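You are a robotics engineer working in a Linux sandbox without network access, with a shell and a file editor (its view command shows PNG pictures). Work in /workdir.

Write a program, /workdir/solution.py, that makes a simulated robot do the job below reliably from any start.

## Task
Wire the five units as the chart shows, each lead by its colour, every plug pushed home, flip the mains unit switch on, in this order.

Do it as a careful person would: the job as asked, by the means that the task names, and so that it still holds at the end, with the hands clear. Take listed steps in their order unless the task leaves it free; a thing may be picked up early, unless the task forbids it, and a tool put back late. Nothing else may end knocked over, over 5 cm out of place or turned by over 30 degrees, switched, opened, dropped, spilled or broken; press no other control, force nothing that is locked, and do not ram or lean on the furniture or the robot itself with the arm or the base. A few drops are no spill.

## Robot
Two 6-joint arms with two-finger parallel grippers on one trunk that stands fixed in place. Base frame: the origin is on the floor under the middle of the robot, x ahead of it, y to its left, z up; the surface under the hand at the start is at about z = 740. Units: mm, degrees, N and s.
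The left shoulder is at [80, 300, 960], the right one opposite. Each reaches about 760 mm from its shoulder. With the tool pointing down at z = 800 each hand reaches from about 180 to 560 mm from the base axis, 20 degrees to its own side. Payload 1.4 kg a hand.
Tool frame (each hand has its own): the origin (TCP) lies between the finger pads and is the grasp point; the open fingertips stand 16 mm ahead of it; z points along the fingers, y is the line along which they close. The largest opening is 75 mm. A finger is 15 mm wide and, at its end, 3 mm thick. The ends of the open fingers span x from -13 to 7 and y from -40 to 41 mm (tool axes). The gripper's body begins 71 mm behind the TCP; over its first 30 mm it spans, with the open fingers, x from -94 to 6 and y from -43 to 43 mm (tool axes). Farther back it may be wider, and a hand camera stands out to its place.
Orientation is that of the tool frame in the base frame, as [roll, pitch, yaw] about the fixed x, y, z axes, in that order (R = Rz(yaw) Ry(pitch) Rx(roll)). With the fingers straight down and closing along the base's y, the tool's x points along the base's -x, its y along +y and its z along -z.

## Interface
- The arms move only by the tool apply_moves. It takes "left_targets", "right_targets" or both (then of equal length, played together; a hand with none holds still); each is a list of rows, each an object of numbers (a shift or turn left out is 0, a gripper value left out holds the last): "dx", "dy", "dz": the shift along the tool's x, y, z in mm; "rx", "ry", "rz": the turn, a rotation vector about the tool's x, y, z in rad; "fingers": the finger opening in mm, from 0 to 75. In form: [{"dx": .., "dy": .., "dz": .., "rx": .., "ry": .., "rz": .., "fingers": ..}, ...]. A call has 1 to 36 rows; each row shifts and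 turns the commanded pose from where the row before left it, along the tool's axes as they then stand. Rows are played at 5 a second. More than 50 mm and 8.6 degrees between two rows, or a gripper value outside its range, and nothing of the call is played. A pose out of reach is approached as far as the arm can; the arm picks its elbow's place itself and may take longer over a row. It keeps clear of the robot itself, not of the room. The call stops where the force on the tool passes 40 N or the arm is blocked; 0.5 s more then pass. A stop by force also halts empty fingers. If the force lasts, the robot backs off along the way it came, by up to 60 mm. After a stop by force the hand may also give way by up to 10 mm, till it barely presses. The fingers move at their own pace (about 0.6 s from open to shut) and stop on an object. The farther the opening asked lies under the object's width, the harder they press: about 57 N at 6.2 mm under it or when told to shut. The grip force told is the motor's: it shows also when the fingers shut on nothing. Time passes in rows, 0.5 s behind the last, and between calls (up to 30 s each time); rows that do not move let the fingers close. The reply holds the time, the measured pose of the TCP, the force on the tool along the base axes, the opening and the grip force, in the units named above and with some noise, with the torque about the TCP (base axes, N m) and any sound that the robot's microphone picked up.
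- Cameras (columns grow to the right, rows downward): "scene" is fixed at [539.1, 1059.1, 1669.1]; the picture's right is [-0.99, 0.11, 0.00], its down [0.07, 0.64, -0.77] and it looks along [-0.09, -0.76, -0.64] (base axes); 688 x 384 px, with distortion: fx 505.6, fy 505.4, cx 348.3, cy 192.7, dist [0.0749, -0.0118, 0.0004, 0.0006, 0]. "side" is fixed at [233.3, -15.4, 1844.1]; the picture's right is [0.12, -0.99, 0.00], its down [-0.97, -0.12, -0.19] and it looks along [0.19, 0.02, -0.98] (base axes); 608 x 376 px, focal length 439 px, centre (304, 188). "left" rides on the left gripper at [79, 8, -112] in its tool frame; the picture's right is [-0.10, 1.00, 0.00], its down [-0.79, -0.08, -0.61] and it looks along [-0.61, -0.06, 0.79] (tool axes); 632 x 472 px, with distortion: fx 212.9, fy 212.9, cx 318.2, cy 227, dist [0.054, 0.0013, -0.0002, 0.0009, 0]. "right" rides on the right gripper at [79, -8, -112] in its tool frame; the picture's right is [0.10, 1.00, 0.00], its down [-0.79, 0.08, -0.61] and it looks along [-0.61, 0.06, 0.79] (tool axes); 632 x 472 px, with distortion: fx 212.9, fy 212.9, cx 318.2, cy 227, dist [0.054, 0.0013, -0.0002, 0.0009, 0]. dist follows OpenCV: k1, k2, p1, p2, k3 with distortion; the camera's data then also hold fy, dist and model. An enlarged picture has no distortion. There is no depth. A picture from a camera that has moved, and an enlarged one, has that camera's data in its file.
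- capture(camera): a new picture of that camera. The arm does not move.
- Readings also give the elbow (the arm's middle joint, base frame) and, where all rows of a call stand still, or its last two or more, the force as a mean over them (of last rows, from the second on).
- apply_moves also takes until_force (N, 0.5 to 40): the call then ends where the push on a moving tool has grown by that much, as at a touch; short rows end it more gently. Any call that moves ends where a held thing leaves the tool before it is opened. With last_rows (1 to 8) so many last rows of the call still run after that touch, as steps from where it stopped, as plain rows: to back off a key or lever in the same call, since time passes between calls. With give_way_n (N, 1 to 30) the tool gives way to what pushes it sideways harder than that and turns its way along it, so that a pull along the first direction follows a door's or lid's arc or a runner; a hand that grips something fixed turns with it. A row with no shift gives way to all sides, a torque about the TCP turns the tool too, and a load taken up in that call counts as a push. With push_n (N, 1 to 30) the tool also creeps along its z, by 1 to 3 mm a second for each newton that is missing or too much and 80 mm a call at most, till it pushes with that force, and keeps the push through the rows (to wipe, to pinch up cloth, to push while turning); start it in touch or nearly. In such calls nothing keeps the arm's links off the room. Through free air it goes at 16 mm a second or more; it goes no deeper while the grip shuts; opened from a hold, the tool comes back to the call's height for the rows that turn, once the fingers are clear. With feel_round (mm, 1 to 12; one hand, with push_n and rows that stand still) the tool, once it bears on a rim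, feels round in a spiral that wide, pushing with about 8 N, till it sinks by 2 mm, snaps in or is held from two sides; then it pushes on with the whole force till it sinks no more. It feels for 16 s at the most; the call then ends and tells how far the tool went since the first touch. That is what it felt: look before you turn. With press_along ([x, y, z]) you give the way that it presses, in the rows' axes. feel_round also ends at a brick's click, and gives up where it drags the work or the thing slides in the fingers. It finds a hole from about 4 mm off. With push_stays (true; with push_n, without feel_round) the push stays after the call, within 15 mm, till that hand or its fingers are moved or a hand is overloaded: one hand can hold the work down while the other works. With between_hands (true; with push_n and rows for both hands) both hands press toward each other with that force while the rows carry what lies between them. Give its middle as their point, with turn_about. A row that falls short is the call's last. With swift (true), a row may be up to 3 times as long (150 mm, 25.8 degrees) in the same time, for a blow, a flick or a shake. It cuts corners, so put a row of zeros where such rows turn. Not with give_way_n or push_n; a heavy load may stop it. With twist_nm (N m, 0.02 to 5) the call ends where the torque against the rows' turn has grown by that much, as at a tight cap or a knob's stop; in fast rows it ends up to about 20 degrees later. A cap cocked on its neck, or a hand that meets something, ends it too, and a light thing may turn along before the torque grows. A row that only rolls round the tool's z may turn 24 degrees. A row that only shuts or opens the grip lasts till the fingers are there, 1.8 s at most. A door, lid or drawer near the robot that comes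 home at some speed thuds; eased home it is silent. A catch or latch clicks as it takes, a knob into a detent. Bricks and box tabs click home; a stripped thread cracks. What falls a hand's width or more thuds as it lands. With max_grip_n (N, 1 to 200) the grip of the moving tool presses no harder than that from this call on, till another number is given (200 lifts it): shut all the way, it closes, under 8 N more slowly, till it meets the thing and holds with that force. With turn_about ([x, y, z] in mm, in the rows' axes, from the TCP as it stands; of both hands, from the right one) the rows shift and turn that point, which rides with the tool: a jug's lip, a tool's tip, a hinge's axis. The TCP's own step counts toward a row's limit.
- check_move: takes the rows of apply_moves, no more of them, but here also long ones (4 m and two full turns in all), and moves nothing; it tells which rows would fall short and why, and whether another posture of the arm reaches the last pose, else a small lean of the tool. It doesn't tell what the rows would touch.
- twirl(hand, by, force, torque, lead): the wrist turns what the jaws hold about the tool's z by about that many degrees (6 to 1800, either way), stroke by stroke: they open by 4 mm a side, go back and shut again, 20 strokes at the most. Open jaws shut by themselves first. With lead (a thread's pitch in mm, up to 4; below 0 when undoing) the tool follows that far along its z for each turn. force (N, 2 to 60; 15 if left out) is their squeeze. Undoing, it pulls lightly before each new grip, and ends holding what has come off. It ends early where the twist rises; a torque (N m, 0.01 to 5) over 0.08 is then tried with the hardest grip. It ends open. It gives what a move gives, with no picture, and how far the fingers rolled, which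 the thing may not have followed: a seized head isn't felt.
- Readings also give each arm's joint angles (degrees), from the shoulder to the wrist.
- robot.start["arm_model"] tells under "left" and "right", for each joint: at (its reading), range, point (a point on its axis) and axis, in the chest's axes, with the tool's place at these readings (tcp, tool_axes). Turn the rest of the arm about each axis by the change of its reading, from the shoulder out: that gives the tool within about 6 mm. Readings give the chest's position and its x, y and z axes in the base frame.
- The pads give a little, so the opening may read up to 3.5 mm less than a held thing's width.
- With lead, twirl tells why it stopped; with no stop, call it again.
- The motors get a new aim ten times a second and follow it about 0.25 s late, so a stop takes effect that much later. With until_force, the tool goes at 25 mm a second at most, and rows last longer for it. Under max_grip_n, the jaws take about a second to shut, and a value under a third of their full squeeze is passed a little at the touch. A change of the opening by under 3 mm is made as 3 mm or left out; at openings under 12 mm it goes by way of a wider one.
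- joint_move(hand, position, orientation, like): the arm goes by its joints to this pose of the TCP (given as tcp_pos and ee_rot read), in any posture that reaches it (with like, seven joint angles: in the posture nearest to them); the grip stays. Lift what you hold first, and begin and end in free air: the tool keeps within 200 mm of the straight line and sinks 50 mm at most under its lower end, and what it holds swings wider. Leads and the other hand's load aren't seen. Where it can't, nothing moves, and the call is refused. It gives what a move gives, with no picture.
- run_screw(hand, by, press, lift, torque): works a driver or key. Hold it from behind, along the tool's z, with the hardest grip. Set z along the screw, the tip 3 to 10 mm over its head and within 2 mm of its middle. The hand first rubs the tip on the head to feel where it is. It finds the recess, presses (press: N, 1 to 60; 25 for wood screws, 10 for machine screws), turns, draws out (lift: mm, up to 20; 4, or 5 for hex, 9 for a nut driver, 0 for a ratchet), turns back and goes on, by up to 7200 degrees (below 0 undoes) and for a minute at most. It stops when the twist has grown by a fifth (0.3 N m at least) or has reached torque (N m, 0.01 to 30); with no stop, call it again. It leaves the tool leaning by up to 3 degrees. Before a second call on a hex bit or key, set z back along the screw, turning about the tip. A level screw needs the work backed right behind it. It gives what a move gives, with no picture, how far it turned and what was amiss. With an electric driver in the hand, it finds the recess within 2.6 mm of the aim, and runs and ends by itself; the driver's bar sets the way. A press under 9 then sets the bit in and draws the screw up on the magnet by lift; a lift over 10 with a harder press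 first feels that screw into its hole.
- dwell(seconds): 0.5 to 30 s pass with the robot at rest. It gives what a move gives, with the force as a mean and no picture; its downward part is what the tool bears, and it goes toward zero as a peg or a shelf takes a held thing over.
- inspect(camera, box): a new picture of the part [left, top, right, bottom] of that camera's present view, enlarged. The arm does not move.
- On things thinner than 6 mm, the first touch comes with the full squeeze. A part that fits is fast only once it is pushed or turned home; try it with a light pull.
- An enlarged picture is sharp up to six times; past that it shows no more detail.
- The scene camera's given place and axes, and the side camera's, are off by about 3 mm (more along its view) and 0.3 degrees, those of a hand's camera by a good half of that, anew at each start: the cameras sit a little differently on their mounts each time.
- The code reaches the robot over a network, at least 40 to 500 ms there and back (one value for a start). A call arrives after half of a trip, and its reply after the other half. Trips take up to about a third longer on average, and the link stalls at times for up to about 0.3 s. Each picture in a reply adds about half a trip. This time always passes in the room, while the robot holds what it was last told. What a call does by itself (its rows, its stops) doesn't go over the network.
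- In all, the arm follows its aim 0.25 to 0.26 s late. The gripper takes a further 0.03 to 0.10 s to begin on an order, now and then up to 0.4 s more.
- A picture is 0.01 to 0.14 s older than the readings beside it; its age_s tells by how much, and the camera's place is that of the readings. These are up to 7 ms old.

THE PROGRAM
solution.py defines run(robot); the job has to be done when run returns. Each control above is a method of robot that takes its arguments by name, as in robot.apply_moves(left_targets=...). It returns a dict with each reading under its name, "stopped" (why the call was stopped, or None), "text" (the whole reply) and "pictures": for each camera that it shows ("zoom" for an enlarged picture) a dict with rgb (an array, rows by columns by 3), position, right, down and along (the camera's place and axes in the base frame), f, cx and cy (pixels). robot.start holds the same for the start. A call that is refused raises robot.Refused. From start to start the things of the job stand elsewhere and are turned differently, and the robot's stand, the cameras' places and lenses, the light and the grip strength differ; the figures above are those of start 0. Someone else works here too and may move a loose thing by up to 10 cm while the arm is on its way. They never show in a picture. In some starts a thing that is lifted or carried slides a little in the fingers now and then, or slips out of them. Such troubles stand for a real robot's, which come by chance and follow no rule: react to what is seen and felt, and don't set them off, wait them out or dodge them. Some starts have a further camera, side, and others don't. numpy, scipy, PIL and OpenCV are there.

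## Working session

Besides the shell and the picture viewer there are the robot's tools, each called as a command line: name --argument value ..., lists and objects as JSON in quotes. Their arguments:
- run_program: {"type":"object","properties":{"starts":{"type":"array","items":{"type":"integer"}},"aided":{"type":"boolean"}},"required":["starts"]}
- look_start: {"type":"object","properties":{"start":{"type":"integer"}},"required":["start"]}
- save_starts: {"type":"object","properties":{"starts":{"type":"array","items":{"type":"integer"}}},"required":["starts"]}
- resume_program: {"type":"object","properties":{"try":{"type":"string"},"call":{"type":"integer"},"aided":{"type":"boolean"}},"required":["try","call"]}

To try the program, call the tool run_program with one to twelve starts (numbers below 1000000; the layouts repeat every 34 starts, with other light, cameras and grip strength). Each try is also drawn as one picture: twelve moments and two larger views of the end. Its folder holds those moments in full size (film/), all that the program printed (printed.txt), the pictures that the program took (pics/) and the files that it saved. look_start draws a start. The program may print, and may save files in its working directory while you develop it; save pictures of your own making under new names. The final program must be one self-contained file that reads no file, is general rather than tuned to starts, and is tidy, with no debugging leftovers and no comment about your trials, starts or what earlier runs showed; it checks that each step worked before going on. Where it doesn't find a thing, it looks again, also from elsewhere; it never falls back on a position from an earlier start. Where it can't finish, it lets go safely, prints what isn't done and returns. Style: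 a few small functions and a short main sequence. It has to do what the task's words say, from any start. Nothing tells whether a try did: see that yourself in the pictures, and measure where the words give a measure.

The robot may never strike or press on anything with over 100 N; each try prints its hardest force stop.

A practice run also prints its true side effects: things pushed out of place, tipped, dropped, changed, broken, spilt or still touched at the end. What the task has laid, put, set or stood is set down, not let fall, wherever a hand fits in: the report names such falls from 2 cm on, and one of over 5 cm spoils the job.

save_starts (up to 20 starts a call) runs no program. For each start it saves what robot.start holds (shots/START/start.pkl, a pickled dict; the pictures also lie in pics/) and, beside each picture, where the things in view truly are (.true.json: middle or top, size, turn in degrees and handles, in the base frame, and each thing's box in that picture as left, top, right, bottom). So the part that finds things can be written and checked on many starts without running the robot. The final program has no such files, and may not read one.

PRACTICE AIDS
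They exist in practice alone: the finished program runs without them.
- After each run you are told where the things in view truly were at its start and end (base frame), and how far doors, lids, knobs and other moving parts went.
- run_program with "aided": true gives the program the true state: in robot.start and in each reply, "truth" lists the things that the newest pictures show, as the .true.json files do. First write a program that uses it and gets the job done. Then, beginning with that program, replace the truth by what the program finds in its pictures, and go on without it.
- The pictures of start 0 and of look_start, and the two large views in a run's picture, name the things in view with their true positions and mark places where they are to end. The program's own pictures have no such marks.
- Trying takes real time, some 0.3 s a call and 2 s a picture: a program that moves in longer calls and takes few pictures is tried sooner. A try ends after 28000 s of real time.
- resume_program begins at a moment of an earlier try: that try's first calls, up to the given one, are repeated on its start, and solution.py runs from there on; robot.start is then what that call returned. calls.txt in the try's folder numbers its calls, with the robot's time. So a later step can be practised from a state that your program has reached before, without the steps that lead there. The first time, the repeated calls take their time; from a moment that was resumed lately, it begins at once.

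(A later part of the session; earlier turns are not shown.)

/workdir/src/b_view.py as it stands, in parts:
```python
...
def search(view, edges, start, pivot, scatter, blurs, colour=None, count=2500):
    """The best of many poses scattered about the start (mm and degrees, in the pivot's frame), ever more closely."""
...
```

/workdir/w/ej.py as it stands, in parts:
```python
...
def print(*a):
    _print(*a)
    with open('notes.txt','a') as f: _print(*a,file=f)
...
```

```bash
cd /workdir && cut -c1-330 runs/020_start17/notes.txt | head -150
```

```text
8 t6 row [(0.97), (0.96)]
8 t6 row (522.2333579774357+33.012621778037165j) -1.3170568949069854
14 t11 survey  y(410,144|-110 1.54) y(480,360|70 1.53) g(408,-188|-90 1.52 !-11,-4,0|0) g(412,52|100 1.50) ~g(414,30|-80 0.92) w(386,244|100 1.56) w(442,-26|-80 1.55 !-5,-10,0|-3) ~w(234,216|100 1.13) r(360,28|80 1.55) r(262,-222|-120 1.49 !-12,-2,0|-3) ~r(320,-122|-100 0.80) b(332,-224|-80 1.52) b(322,130|80 1.41) ~b(330,36|-70
14 t11 crossed {'red'}
14 t11 == yellow [480. 360.] 70 KEY left [  0. -40.   0.] 
17 t18 hover 0.96 [-4.1  4.2  6.9  1.6  0.6  1.9]
17 t18   lead 0.23 1.0
19 t23 hover 0.95 [-0.5 -0.6  0.2  1.4  0.9 -0.2]
20 t28 take 0 [ 1.9 -1.8 -0.8 -0.  -0.1  0.2]
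21 t28 width 13.0
22 t28 held 0.85 [ 0.9 -0.3  0.1  0.3 -1.4  0. ]
30 t41 fit 0.84 0.96 tip [-24.2  -6.4  -8.8  -1.2   4.8   0.5] dheld [ 0.3 -0.4  0.2  0.3  0.   0.1] [([477.0, 313.0, 771.0], -90.0, 87)]
33 t46 fit 0.81 0.94 tip [-7.4 -1.1 -3.   0.4 -1.7 -0.2] dheld [-0.4  0.4 -0.4 -0.1  0.4 -0.2] [([495.0, 319.0, 776.0], -90.0, 92)]
34 t51   feel 3 1.1 [ 1.9 -0.3  1.4 -0.  -0.5 -0.3] [-2.5 -0.7 -2.1] set()
35 t55   feel 3 4.1 [ 4.9 -0.5  0.1  0.1 -0.6 -0.2] [ 0.7  1.  -1.3] set()
36 t57   feel 8 7.3 [ 9.3 -0.   1.   0.4 -1.1 -0.2] [-7.7  0.5 -4.1] set()
37 t60   feel 13 10.4 [13.7 -1.1  2.2 -0.  -1.4 -0.3] [-10.4   1.1  -3. ] set()
38 t63   push 16 14.1 [18.1 -0.7  2.6  0.1 -1.6 -0.7] [-13.6   0.7  -4.4] {'snap'} 
40 t65 HOME
50 t74 survey  y(416,146|-110 1.52) ~y(498,316|60 0.48) g(410,-190|-90 1.52 !-9,-6,0|0) g(412,52|100 1.50) ~g(414,30|-80 0.92) w(386,244|100 1.55) w(442,-26|-80 1.55 !-5,-10,0|-3) ~w(228,-132|90 1.17) r(360,26|80 1.55) r(262,-222|-120 1.50 !-12,-2,0|-3) ~r(310,-158|40 0.82) b(332,-222|-80 1.49) b(322,132|90 1.41) ~b(316,-148|-90
50 t74 crossed {'red'}
50 t74 == yellow [416. 146.] -110 START left [  0. -40.   0.] 
53 t81 hover 0.95 [ 1.7 -2.9  5.7 -1.7 -1.9  3.1]
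53 t81   lead 0.2 1.0
55 t86 hover 0.94 [ 0.4  0.8 -0.1 -1.4 -2.1  0.2]
56 t90 take 0 [ 2.9  0.1  0.3 -0.1 -0.8 -0.2]
57 t91 width 13.2
58 t91 held 0.81 [ 1.4 -0.6 -0.2  0.8 -0.8  0.2]
66 t104 fit 0.85 0.94 tip [-29.3  -4.6  -9.7  -0.4   4.9   0.2] dheld [-0.5 -0.2 -0.2 -0.1  0.5 -0.1] [([473.0, 229.0, 770.0], -90.0, 88)]
69 t110 fit 0.87 0.91 tip [-4.7 -2.4 -2.  -0.  -2.3 -0.3] dheld [ 0.1  0.3  0.2 -0.4 -0.1 -0.1] [([497.0, 232.0, 777.0], -90.0, 93)]
70 t114   feel 3 1.4 [ 2.1 -1.1  2.2 -0.6 -0.5 -0.2] [-3.2  1.  -0.8] set()
71 t118   feel 3 4.1 [ 4.8 -0.1  0.  -0.2 -0.6 -0.1] [-3.1  0.9 -3.7] set()
72 t120   feel 8 6.0 [ 8.   1.2  1.2 -0.2 -0.9  0.1] [-5.5  1.1 -1.1] set()
73 t123   feel 13 9.6 [12.9  2.   2.  -0.4 -1.6  0.6] [-10.7   0.2  -2.7] set()
74 t126   push 16 11.1 [15.1  2.4  2.7 -0.3 -1.2  0.3] [-14.5   1.3  -1.7] set() 
75 t129   push 19 11.8 [16.1  2.7  2.7  0.1 -1.1  0.1] [-19.1   2.4   0.5] set() 
76 t133   push 22 13.4 [17.7  2.3  3.1  0.1 -1.4  0.4] [-14.1   0.7  -4.2] set() 
77 t137   push 25 15.3 [19.6  2.4  3.  -0.1 -1.4  0.4] [-14.1   1.2  -2.3] {'snap'} 
79 t139 HOME
89 t148 survey  ~y(498,318|40 0.49) g(410,-190|-90 1.52 !-9,-6,0|0) g(412,52|100 1.49) ~g(414,30|-80 0.94) w(386,244|100 1.56) w(442,-26|-80 1.55 !-5,-10,0|-3) ~w(226,-228|-90 1.19) r(360,26|80 1.55) r(264,-220|-120 1.50) ~r(310,-158|40 0.82) b(332,-222|-80 1.49) b(322,130|80 1.39) ~b(316,-148|-90 0.83)
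89 t148 crossed {'red'}
89 t148 == white [442. -26.] -80 LOGIC left [  0. -40.   0.] 
93 t156 hover 0.99 [ 7.1 -0.2 11.1 -1.8 -2.4  1.6]
93 t156   lead 0.26 0.01
95 t161 hover 1.0 [-0.3  0.1 -0.4 -1.6 -3.4  0.2]
96 t165 take 0 [ 3.  -0.8 -0.1 -0.2 -0.4 -0.1]
97 t166 width 13.0
98 t166 held 0.8 [-0.6 -1.  -1.4 -0.5  2.1 -0.5]
106 t179 fit 0.69 0.93 tip [-30.    0.8 -10.5  -0.6   4.4  -0.1] dheld [-0.2  0.1 -0.1  0.1 -0.3 -0.4] [([472.0, 65.0, 770.0], -89.0, 92)]
109 t184 fit 0.69 0.95 tip [-5.5 -1.9 -2.6 -0.1 -0.8 -0.3] dheld [-0.3  0.   0.3  0.4 -0.4  0. ] [([496.0, 63.0, 777.0], -89.0, 96)]
110 t189   feel 3 3.6 [ 4.3 -3.4  5.3 -0.7 -1.4 -0.2] [-2.4 -1.6  2.2] set()
111 t193   feel 3 3.9 [ 4.6 -1.7  2.4 -0.3 -0.4 -0.4] [-5.   1.3  1.9] set()
112 t195   feel 8 3.6 [ 5.6 -1.   3.3 -0.2 -0.7  0.2] [-6.9 -1.2  0. ] set()
113 t198   feel 13 4.1 [ 7.4 -0.3  3.7 -0.3 -1.   0.4] [-14.8   1.3   1.1] set()
113 t198 MISS
118 t203 slid 0.66181177113338 0.8125664267850958
118 t203 fit 0.81 0.89 tip [-13.4   0.4  -8.8   1.1  13.5  -0.8] dheld [-3.7  0.1 -1.2  0.9 14.8 -0.6] [([493.0, 65.0, 778.0], -89.0, 96)]
121 t209 fit 0.51 0.9 tip [-3.6 -1.6 -0.4  0.9  2.3 -0.8] dheld [ 0.2  0.2 -0.  -0.  -0.1 -0.2] [([501.0, 63.0, 781.0], -89.0, 109)]
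122 t213   feel 3 2.0 [ 2.7 -1.1  4.3 -0.3 -0.9  0.4] [-2.1 -1.3 -0.6] set()
123 t217   feel 3 2.0 [ 2.7 -0.6  0.6 -0.1 -0.3 -0.4] [-3.8  0.5  0.2] set()
124 t219   feel 8 1.6 [ 3.6  0.1  1.3 -0.2 -0.4  0.2] [-9.6  0.5 -0.3] set()
125 t222   feel 13 1.4 [ 4.6  0.7  2.1 -0.3 -0.6  0.4] [-11.9  -0.1  -0.8] set()
125 t222 MISS
130 t227 fit 0.73 0.91 tip [-7.3  1.8 -0.3  1.2  1.4  0. ] dheld [-0.1 -0.3 -0.1 -0.   0.5 -0.1] [([497.0, 66.0, 780.0], -88.0, 112)]
133 t232 fit 0.43 0.88 tip [-4.5  0.4 -0.4  2.5  0.5 -0.1] dheld [-0.1 -0.5 -0.1  1.4  0.1  0. ] [([500.0, 64.0, 781.0], -89.0, 113)]
134 t236   feel 3 2.7 [ 3.4 -1.2  6.  -0.4 -1.1  0.4] [-1.1 -0.6  0. ] set()
135 t240   feel 3 3.2 [ 3.9 -1.6  1.9 -0.2 -0.4 -0.2] [-2.7 -0.7  2.2] set()
136 t242   feel 8 2.7 [ 4.7 -1.   2.6 -0.1 -0.7  0.4] [-7.5 -0.1  0. ] set()
137 t245   feel 13 2.4 [ 5.7 -0.3  3.1 -0.3 -0.9  0.5] [-11.2   0.   -1.3] set()
137 t245 MISS
142 t251 fit 0.58 0.91 tip [-14.3  -1.6   0.4   2.5  -1.7  -0.1] dheld [-0.1  0.2  0.1  0.1  0.1 -0. ] [([490.0, 63.0, 780.0], -89.0, 114)]
145 t256 fit 0.56 0.92 tip [-5.4  0.5 -0.6  2.2  1.5  0.1] dheld [ 0.  -0.1 -0.  -0.4 -0.   0. ] [([499.0, 65.0, 780.0], -88.0, 112)]
146 t260   feel 3 2.6 [ 3.4 -0.3  4.8  0.  -0.9  0.3] [-2.9  0.6  0.6] set()
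147 t264   feel 3 2.8 [ 3.6 -0.1  3.2  0.3  0.1  0.1] [-3.2  0.7  2. ] set()
148 t266   feel 8 2.4 [ 4.4  0.8  3.7  0.3 -0.6  0.3] [-8.7  1.5  0.7] set()
149 t268   feel 13 2.0 [ 5.3  1.6  3.9  0.2 -1.1  0.7] [-15.8   3.6   1.5] set()
149 t268 MISS
white lead: the plug did not go in
165 t288 survey  ~y(500,320|40 0.54) g(414,52|90 1.53) g(410,-190|-90 1.52 !-9,-6,0|0) w(412,6|-50 1.57 !1,-12,-6|-5) w(356,256|80 1.55) ~w(410,28|-40 1.28) r(360,26|80 1.55) r(262,-222|-120 1.50 !-12,-2,0|-3) ~r(320,-120|-100 0.85) b(332,-222|-80 1.50) b(318,132|90 1.45) ~b(318,-122|80 0.83)
165 t288 crossed {'red', 'green'}
165 t288 == blue [ 332. -222.] -80 PULSE right [  0. -20.   0.] (array([ 344.8 , -192.96]), 0, '')
168 t295 hover 0.91 [11.1  4.1  8.6 -0.3  0.5 -5.5]
168 t295   lead 0.0 1.0
170 t299 hover 0.86 [-0.6  1.5  0.7 -0.4 -0.4  0.5]
171 t303 take 0 [ 4.1  4.3 -4.6  0.1 -0.3  0. ]
172 t304 width 14.3
187 t321 survey  ~y(500,320|40 0.52) g(414,52|90 1.53) g(410,-190|-90 1.52 !-9,-6,0|0) w(412,6|-50 1.57 !1,-12,-6|-5) w(356,256|80 1.55) ~w(410,28|-40 1.30) r(360,26|80 1.55) r(264,-220|-120 1.49) b(344,-214|-30 1.58) b(304,76|70 1.43) ~b(236,-124|-90 0.91)
187 t321 crossed {'red', 'green'}
187 t321 == blue [ 344. -214.] -30 PULSE right [  0. -40.   0.] 
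191 t330 hover 0.87 [ 8.8  4.2  7.7  2.5 -0.2  1.9]
191 t330   lead 0.17 0.99
193 t334 hover 0.93 [-0.8  0.2  0.1  2.5  1.8 -0.3]
194 t337 take 0 [ 0.1  1.8 -1.6  0.1 -0.4  0.3]
195 t338 width 14.1
196 t338 held 0.72 [-1.7  1.2  1.5 -0.4  3.7  0.5]
203 t349 fit 0.75 0.9 tip [-28.7 -10.8  -8.5  -0.7   5.2   0.8] dheld [ 0.   0.2  0.3  0.7 -0.6  0.1] [([476.0, -77.0, 769.0], -90.0, 88)]
206 t354 fit 0.76 0.9 tip [-5.3 -0.8 -3.2  0.4 -0.3  0.1] dheld [ 0.4 -0.2 -0.   0.5  0.1 -0.3] [([498.0, -67.0, 774.0], -90.0, 93)]
207 t358   feel 3 2.8 [ 3.5  0.1  2.1  0.3 -0.9 -0.1] [-2.1 -1.   1.6] set()
208 t362   feel 3 4.1 [ 4.8 -0.2  2.   0.  -0.7 -0.2] [-3.2 -0.4  2.2] set()
209 t364   feel 8 7.0 [ 9.  -0.7  2.6  0.1 -0.9 -0.5] [-9.4 -1.6 -0.6] set()
210 t367   feel 13 8.3 [11.5 -1.3  3.4  0.2 -1.2 -1. ] [-12.4  -0.1   1.2] set()
211 t370   push 16 10.9 [14.8 -2.1  3.9  0.8 -1.1 -1.1] [-11.9  -0.6  -0.5] set() 
212 t373   push 19 12.8 [17.  -2.3  4.2  0.3 -1.2 -0.6] [-16.6   0.    2.5] {'snap'} 
214 t375 HOME
224 t384 survey  ~y(500,320|40 0.52) g(410,-190|-90 1.53 !-9,-6,0|0) g(414,52|90 1.51) w(412,6|-50 1.57 !1,-12,-6|-5) w(356,256|80 1.55) ~w(408,28|-50 1.27) r(364,36|70 1.56) r(264,-220|-120 1.47) ~r(358,14|-90 1.16) b(282,118|90 1.50) ~b(332,-32|-70 0.86)
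224 t384 crossed {'red'}
224 t384 == blue [282. 118.] 90 STEP right [  0. -20.   0.] (array([409.67, 118.  ]), 0, '')
228 t393 hover 0.99 [ 1.9  1.2 12.4  3.  -0.7 -2.5]
228 t393   lead 0.0 1.0
230 t397 hover 0.95 [-0.2 -0.6  0.4  2.7  0.4  0.5]
231 t400 take 0 [ 0.7  0.6 -0.5  0.5 -0.4 -0.3]
232 t401 width 14.1
247 t419 survey  ~y(498,320|40 0.52) g(412,52|90 1.54) g(410,-190|-90 1.53 !-9,-6,0|0) w(354,256|80 1.55) w(416,22|-40 1.52 !5,4,-6|4) ~w(226,-222|-80 1.13) r(364,36|70 1.57) r(264,-220|-120 1.49) ~r(356,14|-110 0.95) b(380,142|60 1.30) ~b(352,30|70 1.05)
247 t419 crossed {'red'}
247 t419 == blue [380. 142.] 60 STEP left [  0. -40.   0.] 
251 t427 hover 1.0 [-1.5 -0.2  6.9 -0.1  0.8 -3.7]
251 t427   lead 0.12 1.0
253 t432 hover 0.87 [-0.3 -1.  -0.   3.2 -0.9  0.3]
254 t435 take 0 [ 0.3 -2.2 -0.3  0.  -0.1 -0.3]
255 t436 width 14.1
256 t436 held 0.87 [-1.4 -0.2  1.3 -0.1  2.7 -0.1]
263 t446 fit 0.91 0.95 tip [-28.3  -3.  -10.8  -0.4   4.6   0.1] dheld [ 0.2 -0.1 -0.2  0.2 -0.   0.2] [([476.0, 143.0, 768.0], -89.0, 89)]
266 t451 fit 0.88 0.87 tip [-4.9  0.4 -2.8 -0.5 -0.9 -0.2] dheld [ 0.2 -0.2 -0.1 -0.6 -0.  -0.2] [([499.0, 147.0, 775.0], -90.0, 93)]
267 t455   feel 3 2.1 [ 2.9  0.   1.6  0.1 -0.7  0.2] [-2.6  0.2 -0.2] set()
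268 t459   feel 3 2.9 [ 3.7  1.   1.1 -0.1 -0.5  0. ] [-3.9  0.6  0.6] set()
269 t461   feel 8 5.5 [ 7.6  1.2  2.2 -0.1 -1.   0.5] [-5.6  0.2  0.5] set()
270 t464   feel 13 7.5 [10.8  2.2  3.1  0.3 -1.1  0.2] [-12.6   0.9   0.9] set()
271 t467   push 16 8.5 [12.6  2.4  3.8  0.2 -1.   0.4] [-14.3   0.8  -0.3] set() 
272 t470   push 19 11.8 [16.2  2.5  4.3  0.  -1.6  0.4] [-15.    1.8  -1.8] {'snap'} 
274 t472 HOME
284 t481 survey  ~y(498,318|40 0.53) g(408,-188|-90 1.52 !-11,-4,0|0) g(412,54|90 1.13) w(358,258|70 1.55) w(412,22|-40 1.38 !2,4,-5|1) ~w(228,-130|90 1.15) r(364,36|70 1.55) r(262,-222|-120 1.51 !-12,-2,0|-2) ~r(358,14|-90 1.16) ~b(406,14|-90 1.15)
284 t481 == green [ 408. -188.] -90 COIL left [  0. -40.   0.] (array([ 400.46, -181.71]), 0, '')
288 t490 hover 0.71 [ 11.4 -11.2  14.4  -3.2 -14.6  -0.4]
288 t490   lead 0.0 1.0
290 t497 hover 0.99 [-0.4  2.4  0.9 -2.3 -2.4 -0.7]
291 t501 take 0 [ 1.6  0.1  0.6 -0.2 -0.3  0.5]
292 t502 width 12.7
307 t520 survey  ~y(500,320|40 0.52) g(398,-224|-60 1.55 !-8,-7,0|-3) g(406,6|60 1.25) w(386,-8|-70 1.55) w(356,260|80 1.55) ~w(228,-134|90 1.16) r(360,28|80 1.52) r(264,-220|-120 1.50) ~b(404,4|-90 1.12)
307 t520 == green [ 398. -224.] -60 COIL right [  0. -40.   0.] 
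310 t527 hover 0.96 [11.9  9.3  7.  -2.2 -1.1  2.7]
310 t527   lead 0.22 0.98
312 t532 hover 0.98 [-1.1  0.9  0.1 -2.  -1.2 -0.7]
313 t536 take 0 [ 0.6  2.  -0.2 -0.  -0.   0.1]
314 t537 width 12.7
315 t537 held 0.81 [ 1.3  1.7 -0.8 -0.8 -2.2  0.1]
322 t548 fit 0.79 0.93 tip [-32.4  -6.4  -3.7   0.6   5.5   0.8] dheld [ 0.2 -0.1  0.4  1.2 -0.   0.1] [([459.0, -262.0, 774.0], -90.0, 89)]
325 t553 fit 0.81 0.89 tip [-7.4 -0.9 -3.8  0.1 -0.7 -0. ] dheld [ 0.2 -0.2  0.1 -0.1 -0.2 -0.2] [([485.0, -256.0, 773.0], -91.0, 94)]
326 t557   feel 3 3.5 [ 4.2 -0.4  3.2  0.1 -0.9 -0.2] [-1.3  0.  -2.1] set()
327 t561   feel 3 6.1 [ 6.9  1.2  1.3  0.1 -0.7  0. ] [-3.1 -0.8 -1.3] set()
328 t563   feel 8 13.6 [15.6 -0.4  4.3  0.3 -1.9 -0.2] [-3.3 -0.6 -3. ] set()
```

```bash
cd /workdir && cat > w/ef3.py <<'EOF'
import re,glob,sys,numpy as np,collections
np.set_printoptions(precision=1,suppress=True,linewidth=200)
rows=[]
for f in sorted(sum((glob.glob('runs/'+a+'*/notes.txt')+glob.glob('runs/'+a+'*/printed.txt') for a in sys.argv[1:]),[])):
    if f.endswith('printed.txt') and glob.glob(f.replace('printed','notes')): continue
    c=None; cur=None
    for l in open(f):
        if ' == ' in l: c=l.split()[3]; n=0; sock=re.search(r' ([A-Z]{3,6}) (left|right)',l).groups()
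        m=re.search(r'fit (\S+) (\S+) tip \[(.*?)\] dheld.*\[\(\[(.*?)\], (\S+), (\S+)\)\]',l)
        if m: last=(np.array(m[3].split(),float),np.array(m[4].split(','),float),float(m[5]),float(m[6]))
        m=re.search(r'feel (\d+) (\S+) \[(.*?)\]',l)
        if m:
            if cur is None: cur=[]
            cur.append(np.r_[float(m[2]),np.array(m[3].split(),float)])
            if len(cur)==4:
                rows.append([f[5:16],l.split()[0],c,sock,n,last,np.array(cur),True]); cur=None; n+=1
        if 'MISS' in l: rows[-1][-1]=False
for hit in (True,False):
    R=[r for r in rows if r[-1]==hit and r[4]==0]
    A=np.array([r[6] for r in R])
    print('hit' if hit else 'miss',len(R))
    for k in range(4): print(' stage',k,'depth',np.percentile(A[:,k,0],[5,50,95]),'y',np.percentile(A[:,k,2],[5,50,95]),'z',np.percentile(A[:,k,3],[5,50,95]),'pitch',np.percentile(A[:,k,5],[5,50,95]))
    print(' prog 8N',np.sort(A[:,2,0]-A[:,0,0])[:14],np.sort(A[:,2,0]-A[:,0,0])[-10:])
for r in rows:
    if not r[-1] or r[4]>0:
        tip,ctr,yaw,tilt=r[5]; t=(90-tilt)*(-1 if yaw>0 else 1)
        print(r[0],r[1],r[2],r[3],r[4],'HIT' if r[-1] else 'miss','pe %.1f'%(tip[4]-t),'d',r[6][:,0],'y',r[6][:2,2],'z',r[6][:2,3])
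EOF
python3 w/ef3.py 018 019 020
```

```text
hit 225
 stage 0 depth [1.1 2.4 4.3] y [-1.8  0.2  1.9] z [0.5 1.6 3.6] pitch [-1.1 -0.7 -0.3]
 stage 1 depth [2.5 4.6 8.2] y [-1.6  0.3  1.8] z [0.1 1.  2.4] pitch [-1.1 -0.6 -0.2]
 stage 2 depth [ 4.7  7.1 12.6] y [-2.4  0.4  2.7] z [0.5 1.7 3.3] pitch [-1.6 -1.  -0.6]
 stage 3 depth [ 6.3  9.8 18.5] y [-3.3  0.5  3.7] z [1.1 2.6 4.2] pitch [-2.  -1.3 -0.8]
 prog 8N [0.6 0.6 1.4 1.6 1.6 1.8 1.9 2.  2.  2.  2.1 2.3 2.3 2.3] [ 9.9 10.1 10.1 10.4 10.6 10.9 11.7 11.9 12.5 13.1]
miss 19
 stage 0 depth [-15.8   0.8   3.6] y [-16.9  -1.2   3.8] z [-7.7  2.7  5.5] pitch [-1.2 -0.3  3. ]
 stage 1 depth [-12.8   1.    3.9] y [-15.8  -0.4   2.4] z [-0.3  1.3  3. ] pitch [-0.6 -0.3  0.1]
 stage 2 depth [-11.3   1.2   3.7] y [-15.1  -0.7   2. ] z [0.5 2.2 3.5] pitch [-1.1 -0.6 -0.2]
 stage 3 depth [-11.    1.7   4.1] y [-14.6  -0.3   1.7] z [1.6 3.1 4.2] pitch [-1.1 -0.8 -0.5]
 prog 8N [-2.  -0.1 -0.1 -0.1  0.   0.   0.   0.   0.1  0.1  0.1  0.3  0.4  0.4] [0.1 0.1 0.3 0.4 0.4 0.5 0.6 0.8 2.8 5.2]
018_start14 41 red ('POWER', 'right') 0 miss pe 22.9 d [-28.8 -30.6 -30.8 -31. ] y [-1.9 -0.4] z [-16.8   0.5]
018_start14 53 red ('POWER', 'right') 1 miss pe 42.6 d [-26.1 -26.  -25.4 -25.2] y [-3.2  2.2] z [-17.4   4.3]
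018_start14 65 red ('POWER', 'right') 2 HIT pe 57.9 d [-19.4 -17.9 -16.3 -14.9] y [2.7 2.6] z [-11.8   7.4]
018_start3/ 222 blue ('STEP', 'left') 0 miss pe 2.2 d [-0.9 -0.6 -0.8 -0.7] y [-1.7 -1.1] z [0.8 1.3]
018_start3/ 234 blue ('STEP', 'left') 1 HIT pe 0.0 d [2.8 3.7 7.2 8.9] y [-1.2 -1. ] z [1.9 2.4]
018_start3/ 452 yellow ('START', 'left') 0 miss pe 1.5 d [-14.3 -10.8  -9.1  -8.8] y [-69.9 -67.4] z [-6.7 -1. ]
018_start3/ 476 yellow ('START', 'left') 1 miss pe -2.3 d [4.6 5.  5.1 4.5] y [-65.2 -65. ] z [2.6 2.7]
018_start3/ 500 yellow ('START', 'left') 2 miss pe -1.8 d [3.6 4.2 4.  3.9] y [-62.8 -62.8] z [5.7 4.7]
018_start3/ 524 yellow ('START', 'left') 3 miss pe -3.1 d [3.5 3.8 3.5 3.5] y [-64.5 -64.4] z [5.6 5.4]
018_start5/ 407 blue ('PULSE', 'right') 0 miss pe -0.9 d [-0.7 -0.9 -0.8 -0.5] y [1.4 1.2] z [0.9 0.7]
018_start5/ 419 blue ('PULSE', 'right') 1 miss pe -1.1 d [-0.2 -0.   0.  -0. ] y [ 0.1 -0.7] z [2.4 0.8]
018_start5/ 431 blue ('PULSE', 'right') 2 HIT pe 0.9 d [-0.3  0.4  5.9  9.3] y [ 2.6 -0.3] z [3.3 3.6]
019_start13 328 blue ('STEP', 'right') 0 miss pe -0.0 d [-0.9 -1.1 -0.9 -0.4] y [2.9 1.3] z [2.8 1.3]
019_start13 340 blue ('STEP', 'right') 1 miss pe 0.6 d [0.1 0.1 0.6 1.2] y [-0.7 -1.3] z [2.9 3.6]
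019_start13 352 blue ('STEP', 'right') 2 HIT pe 0.9 d [2.4 3.4 7.  9.1] y [-0.4 -0.2] z [1.4 1.9]
019_start13 525 red ('LOAD', 'right') 0 miss pe -0.9 d [-1.8 -0.3  1.   2.2] y [2.9 0.3] z [ 1.9 -0.2]
019_start13 537 red ('LOAD', 'right') 1 miss pe -0.2 d [4.8 5.5 6.3 6.3] y [-0.8 -1.6] z [0.6 0.8]
019_start13 549 red ('LOAD', 'right') 2 HIT pe -0.9 d [2.  4.1 5.4 6.9] y [2.8 0.8] z [5.9 1. ]
019_start15 445 red ('LOAD', 'right') 0 miss pe -0.3 d [4.  4.2 4.  4.4] y [1.9 2.4] z [5.3 3. ]
019_start15 457 red ('LOAD', 'right') 1 miss pe 0.2 d [3.6 3.9 3.8 4. ] y [0.6 0.8] z [4.5 0.5]
019_start15 469 red ('LOAD', 'right') 2 HIT pe -3.8 d [-0.2  2.2  4.1  7.1] y [3.8 0.4] z [4.2 0.9]
019_start16 565 blue ('PULSE', 'left') 0 miss pe -0.5 d [-0.  -0.2  0.1  0.4] y [-3.3 -1.6] z [2.7 1.9]
019_start16 577 blue ('PULSE', 'left') 1 miss pe -0.4 d [-0.2 -0.1 -0.2  0.2] y [-3.1 -2.3] z [3.4 2.5]
019_start16 589 blue ('PULSE', 'left') 2 HIT pe 0.2 d [2.4 3.5 6.7 8.2] y [1.8 1.7] z [0.6 1. ]
019_start17 377 blue ('PULSE', 'right') 0 miss pe 2.1 d [0.8 1.  1.2 1.3] y [-3.3 -3.3] z [-0.8  0.2]
019_start17 389 blue ('PULSE', 'right') 1 HIT pe 2.1 d [ 1.3  4.4  8.1 10.3] y [-0.8 -1.3] z [4.1 2.7]
019_start4/ 74 red ('LOAD', 'right') 0 miss pe 0.4 d [1.8 2.1 1.9 2.2] y [3.8 2.9] z [6.8 3. ]
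019_start4/ 86 red ('LOAD', 'right') 1 miss pe 0.3 d [2.6 2.8 2.9 2.9] y [1.6 0.8] z [5.7 4.2]
019_start4/ 98 red ('LOAD', 'right') 2 HIT pe 1.7 d [2.8 4.2 5.8 7.4] y [-0.1  0.6] z [ 4.7 -0.1]
019_start8/ 267 red ('POWER', 'right') 0 miss pe 19.6 d [2.1 2.4 2.  1.7] y [-1.2 -0.8] z [2.9 0.4]
019_start8/ 279 red ('POWER', 'right') 1 HIT pe 14.4 d [ 9.6 11.  11.4 11.2] y [ 2.5 -0.4] z [9.9 3.4]
019_start9/ 337 red ('LOAD', 'right') 0 miss pe -0.6 d [1.9 2.2 2.3 2.5] y [2.3 1.8] z [5.  2.9]
019_start9/ 349 red ('LOAD', 'right') 1 HIT pe -0.8 d [ 1.8  4.7  7.  11. ] y [-0.1 -2.5] z [3.2 1. ]
020_start17 113 white ('LOGIC', 'left') 0 miss pe 5.2 d [3.6 3.9 3.6 4.1] y [-3.4 -1.7] z [5.3 2.4]
020_start17 125 white ('LOGIC', 'left') 1 miss pe 21.3 d [2.  2.  1.6 1.4] y [-1.1 -0.6] z [4.3 0.6]
020_start17 137 white ('LOGIC', 'left') 2 miss pe 23.5 d [2.7 3.2 2.7 2.4] y [-1.2 -1.6] z [6.  1.9]
020_start17 149 white ('LOGIC', 'left') 3 miss pe 23.5 d [2.6 2.8 2.4 2. ] y [-0.3 -0.1] z [4.8 3.2]
020_start17 444 white ('LOGIC', 'left') 0 miss pe 1.4 d [2.9 3.2 3.2 3.3] y [-11.  -10.1] z [4.1 2.6]
020_start17 456 white ('LOGIC', 'left') 1 miss pe -1.6 d [2.5 2.8 3.1 3.2] y [-12.9 -12.1] z [3.6 2. ]
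020_start17 468 white ('LOGIC', 'left') 2 miss pe -0.0 d [2.8 3.  3.1 3.5] y [-9.6 -9.1] z [3.6 0.9]
020_start17 480 white ('LOGIC', 'left') 3 miss pe -1.7 d [2.5 2.7 3.1 3.2] y [-11.1 -10.7] z [3.3 1.2]
020_start17 518 white ('LOGIC', 'left') 0 miss pe 10.1 d [-0.5 -0.5 -0.6 -0.5] y [-2.  -2.1] z [1.1 1.3]
020_start17 530 white ('LOGIC', 'left') 1 miss pe 16.4 d [-1.  -0.9 -1.  -1.2] y [-2.8 -2.3] z [1.8 1.1]
020_start17 542 white ('LOGIC', 'left') 2 miss pe 15.9 d [-0.1 -0.1 -0.3 -0.4] y [-1.7 -0.2] z [4.2 1.7]
020_start17 554 white ('LOGIC', 'left') 3 miss pe 16.7 d [-0.1 -0.4 -0.1 -0.5] y [-2.4 -1.3] z [3.3 2.9]
020_start19 303 red ('LOAD', 'right') 0 miss pe 0.1 d [1.8 1.8 2.3 2.4] y [3.9 1.9] z [2.7 1.7]
020_start19 315 red ('LOAD', 'right') 1 HIT pe 0.1 d [2.4 3.  5.1 6.7] y [-2.8 -2.6] z [0.1 0.1]
020_start22 226 white ('SUPPLY', 'right') 0 miss pe -1.1 d [2.9 3.1 3.7 4.1] y [1.5 1.1] z [5.4 3.5]
020_start22 238 white ('SUPPLY', 'right') 1 miss pe -1.3 d [1.7 1.6 2.5 3. ] y [1.  0.5] z [6.1 3.2]
020_start22 250 white ('SUPPLY', 'right') 2 HIT pe -1.4 d [1.2 3.7 5.8 7.8] y [ 2.1 -0.2] z [4.8 1.9]
020_start23 406 blue ('PULSE', 'right') 0 miss pe -2.6 d [-1.9 -2.2 -1.9 -1.5] y [0.2 0.5] z [1.2 0.8]
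020_start23 418 blue ('PULSE', 'right') 1 HIT pe -0.5 d [ 4.6  7.4  9.5 13.4] y [-1.3 -1.6] z [1.7 1.6]
020_start26 160 red ('LOAD', 'left') 0 miss pe 0.7 d [3.  3.4 3.6 3.8] y [-2.7 -1.2] z [5.1 2.5]
020_start26 172 red ('LOAD', 'left') 1 HIT pe 2.9 d [ 3.   5.7  9.  12.4] y [-1.6 -0.5] z [5.3 1.1]
```

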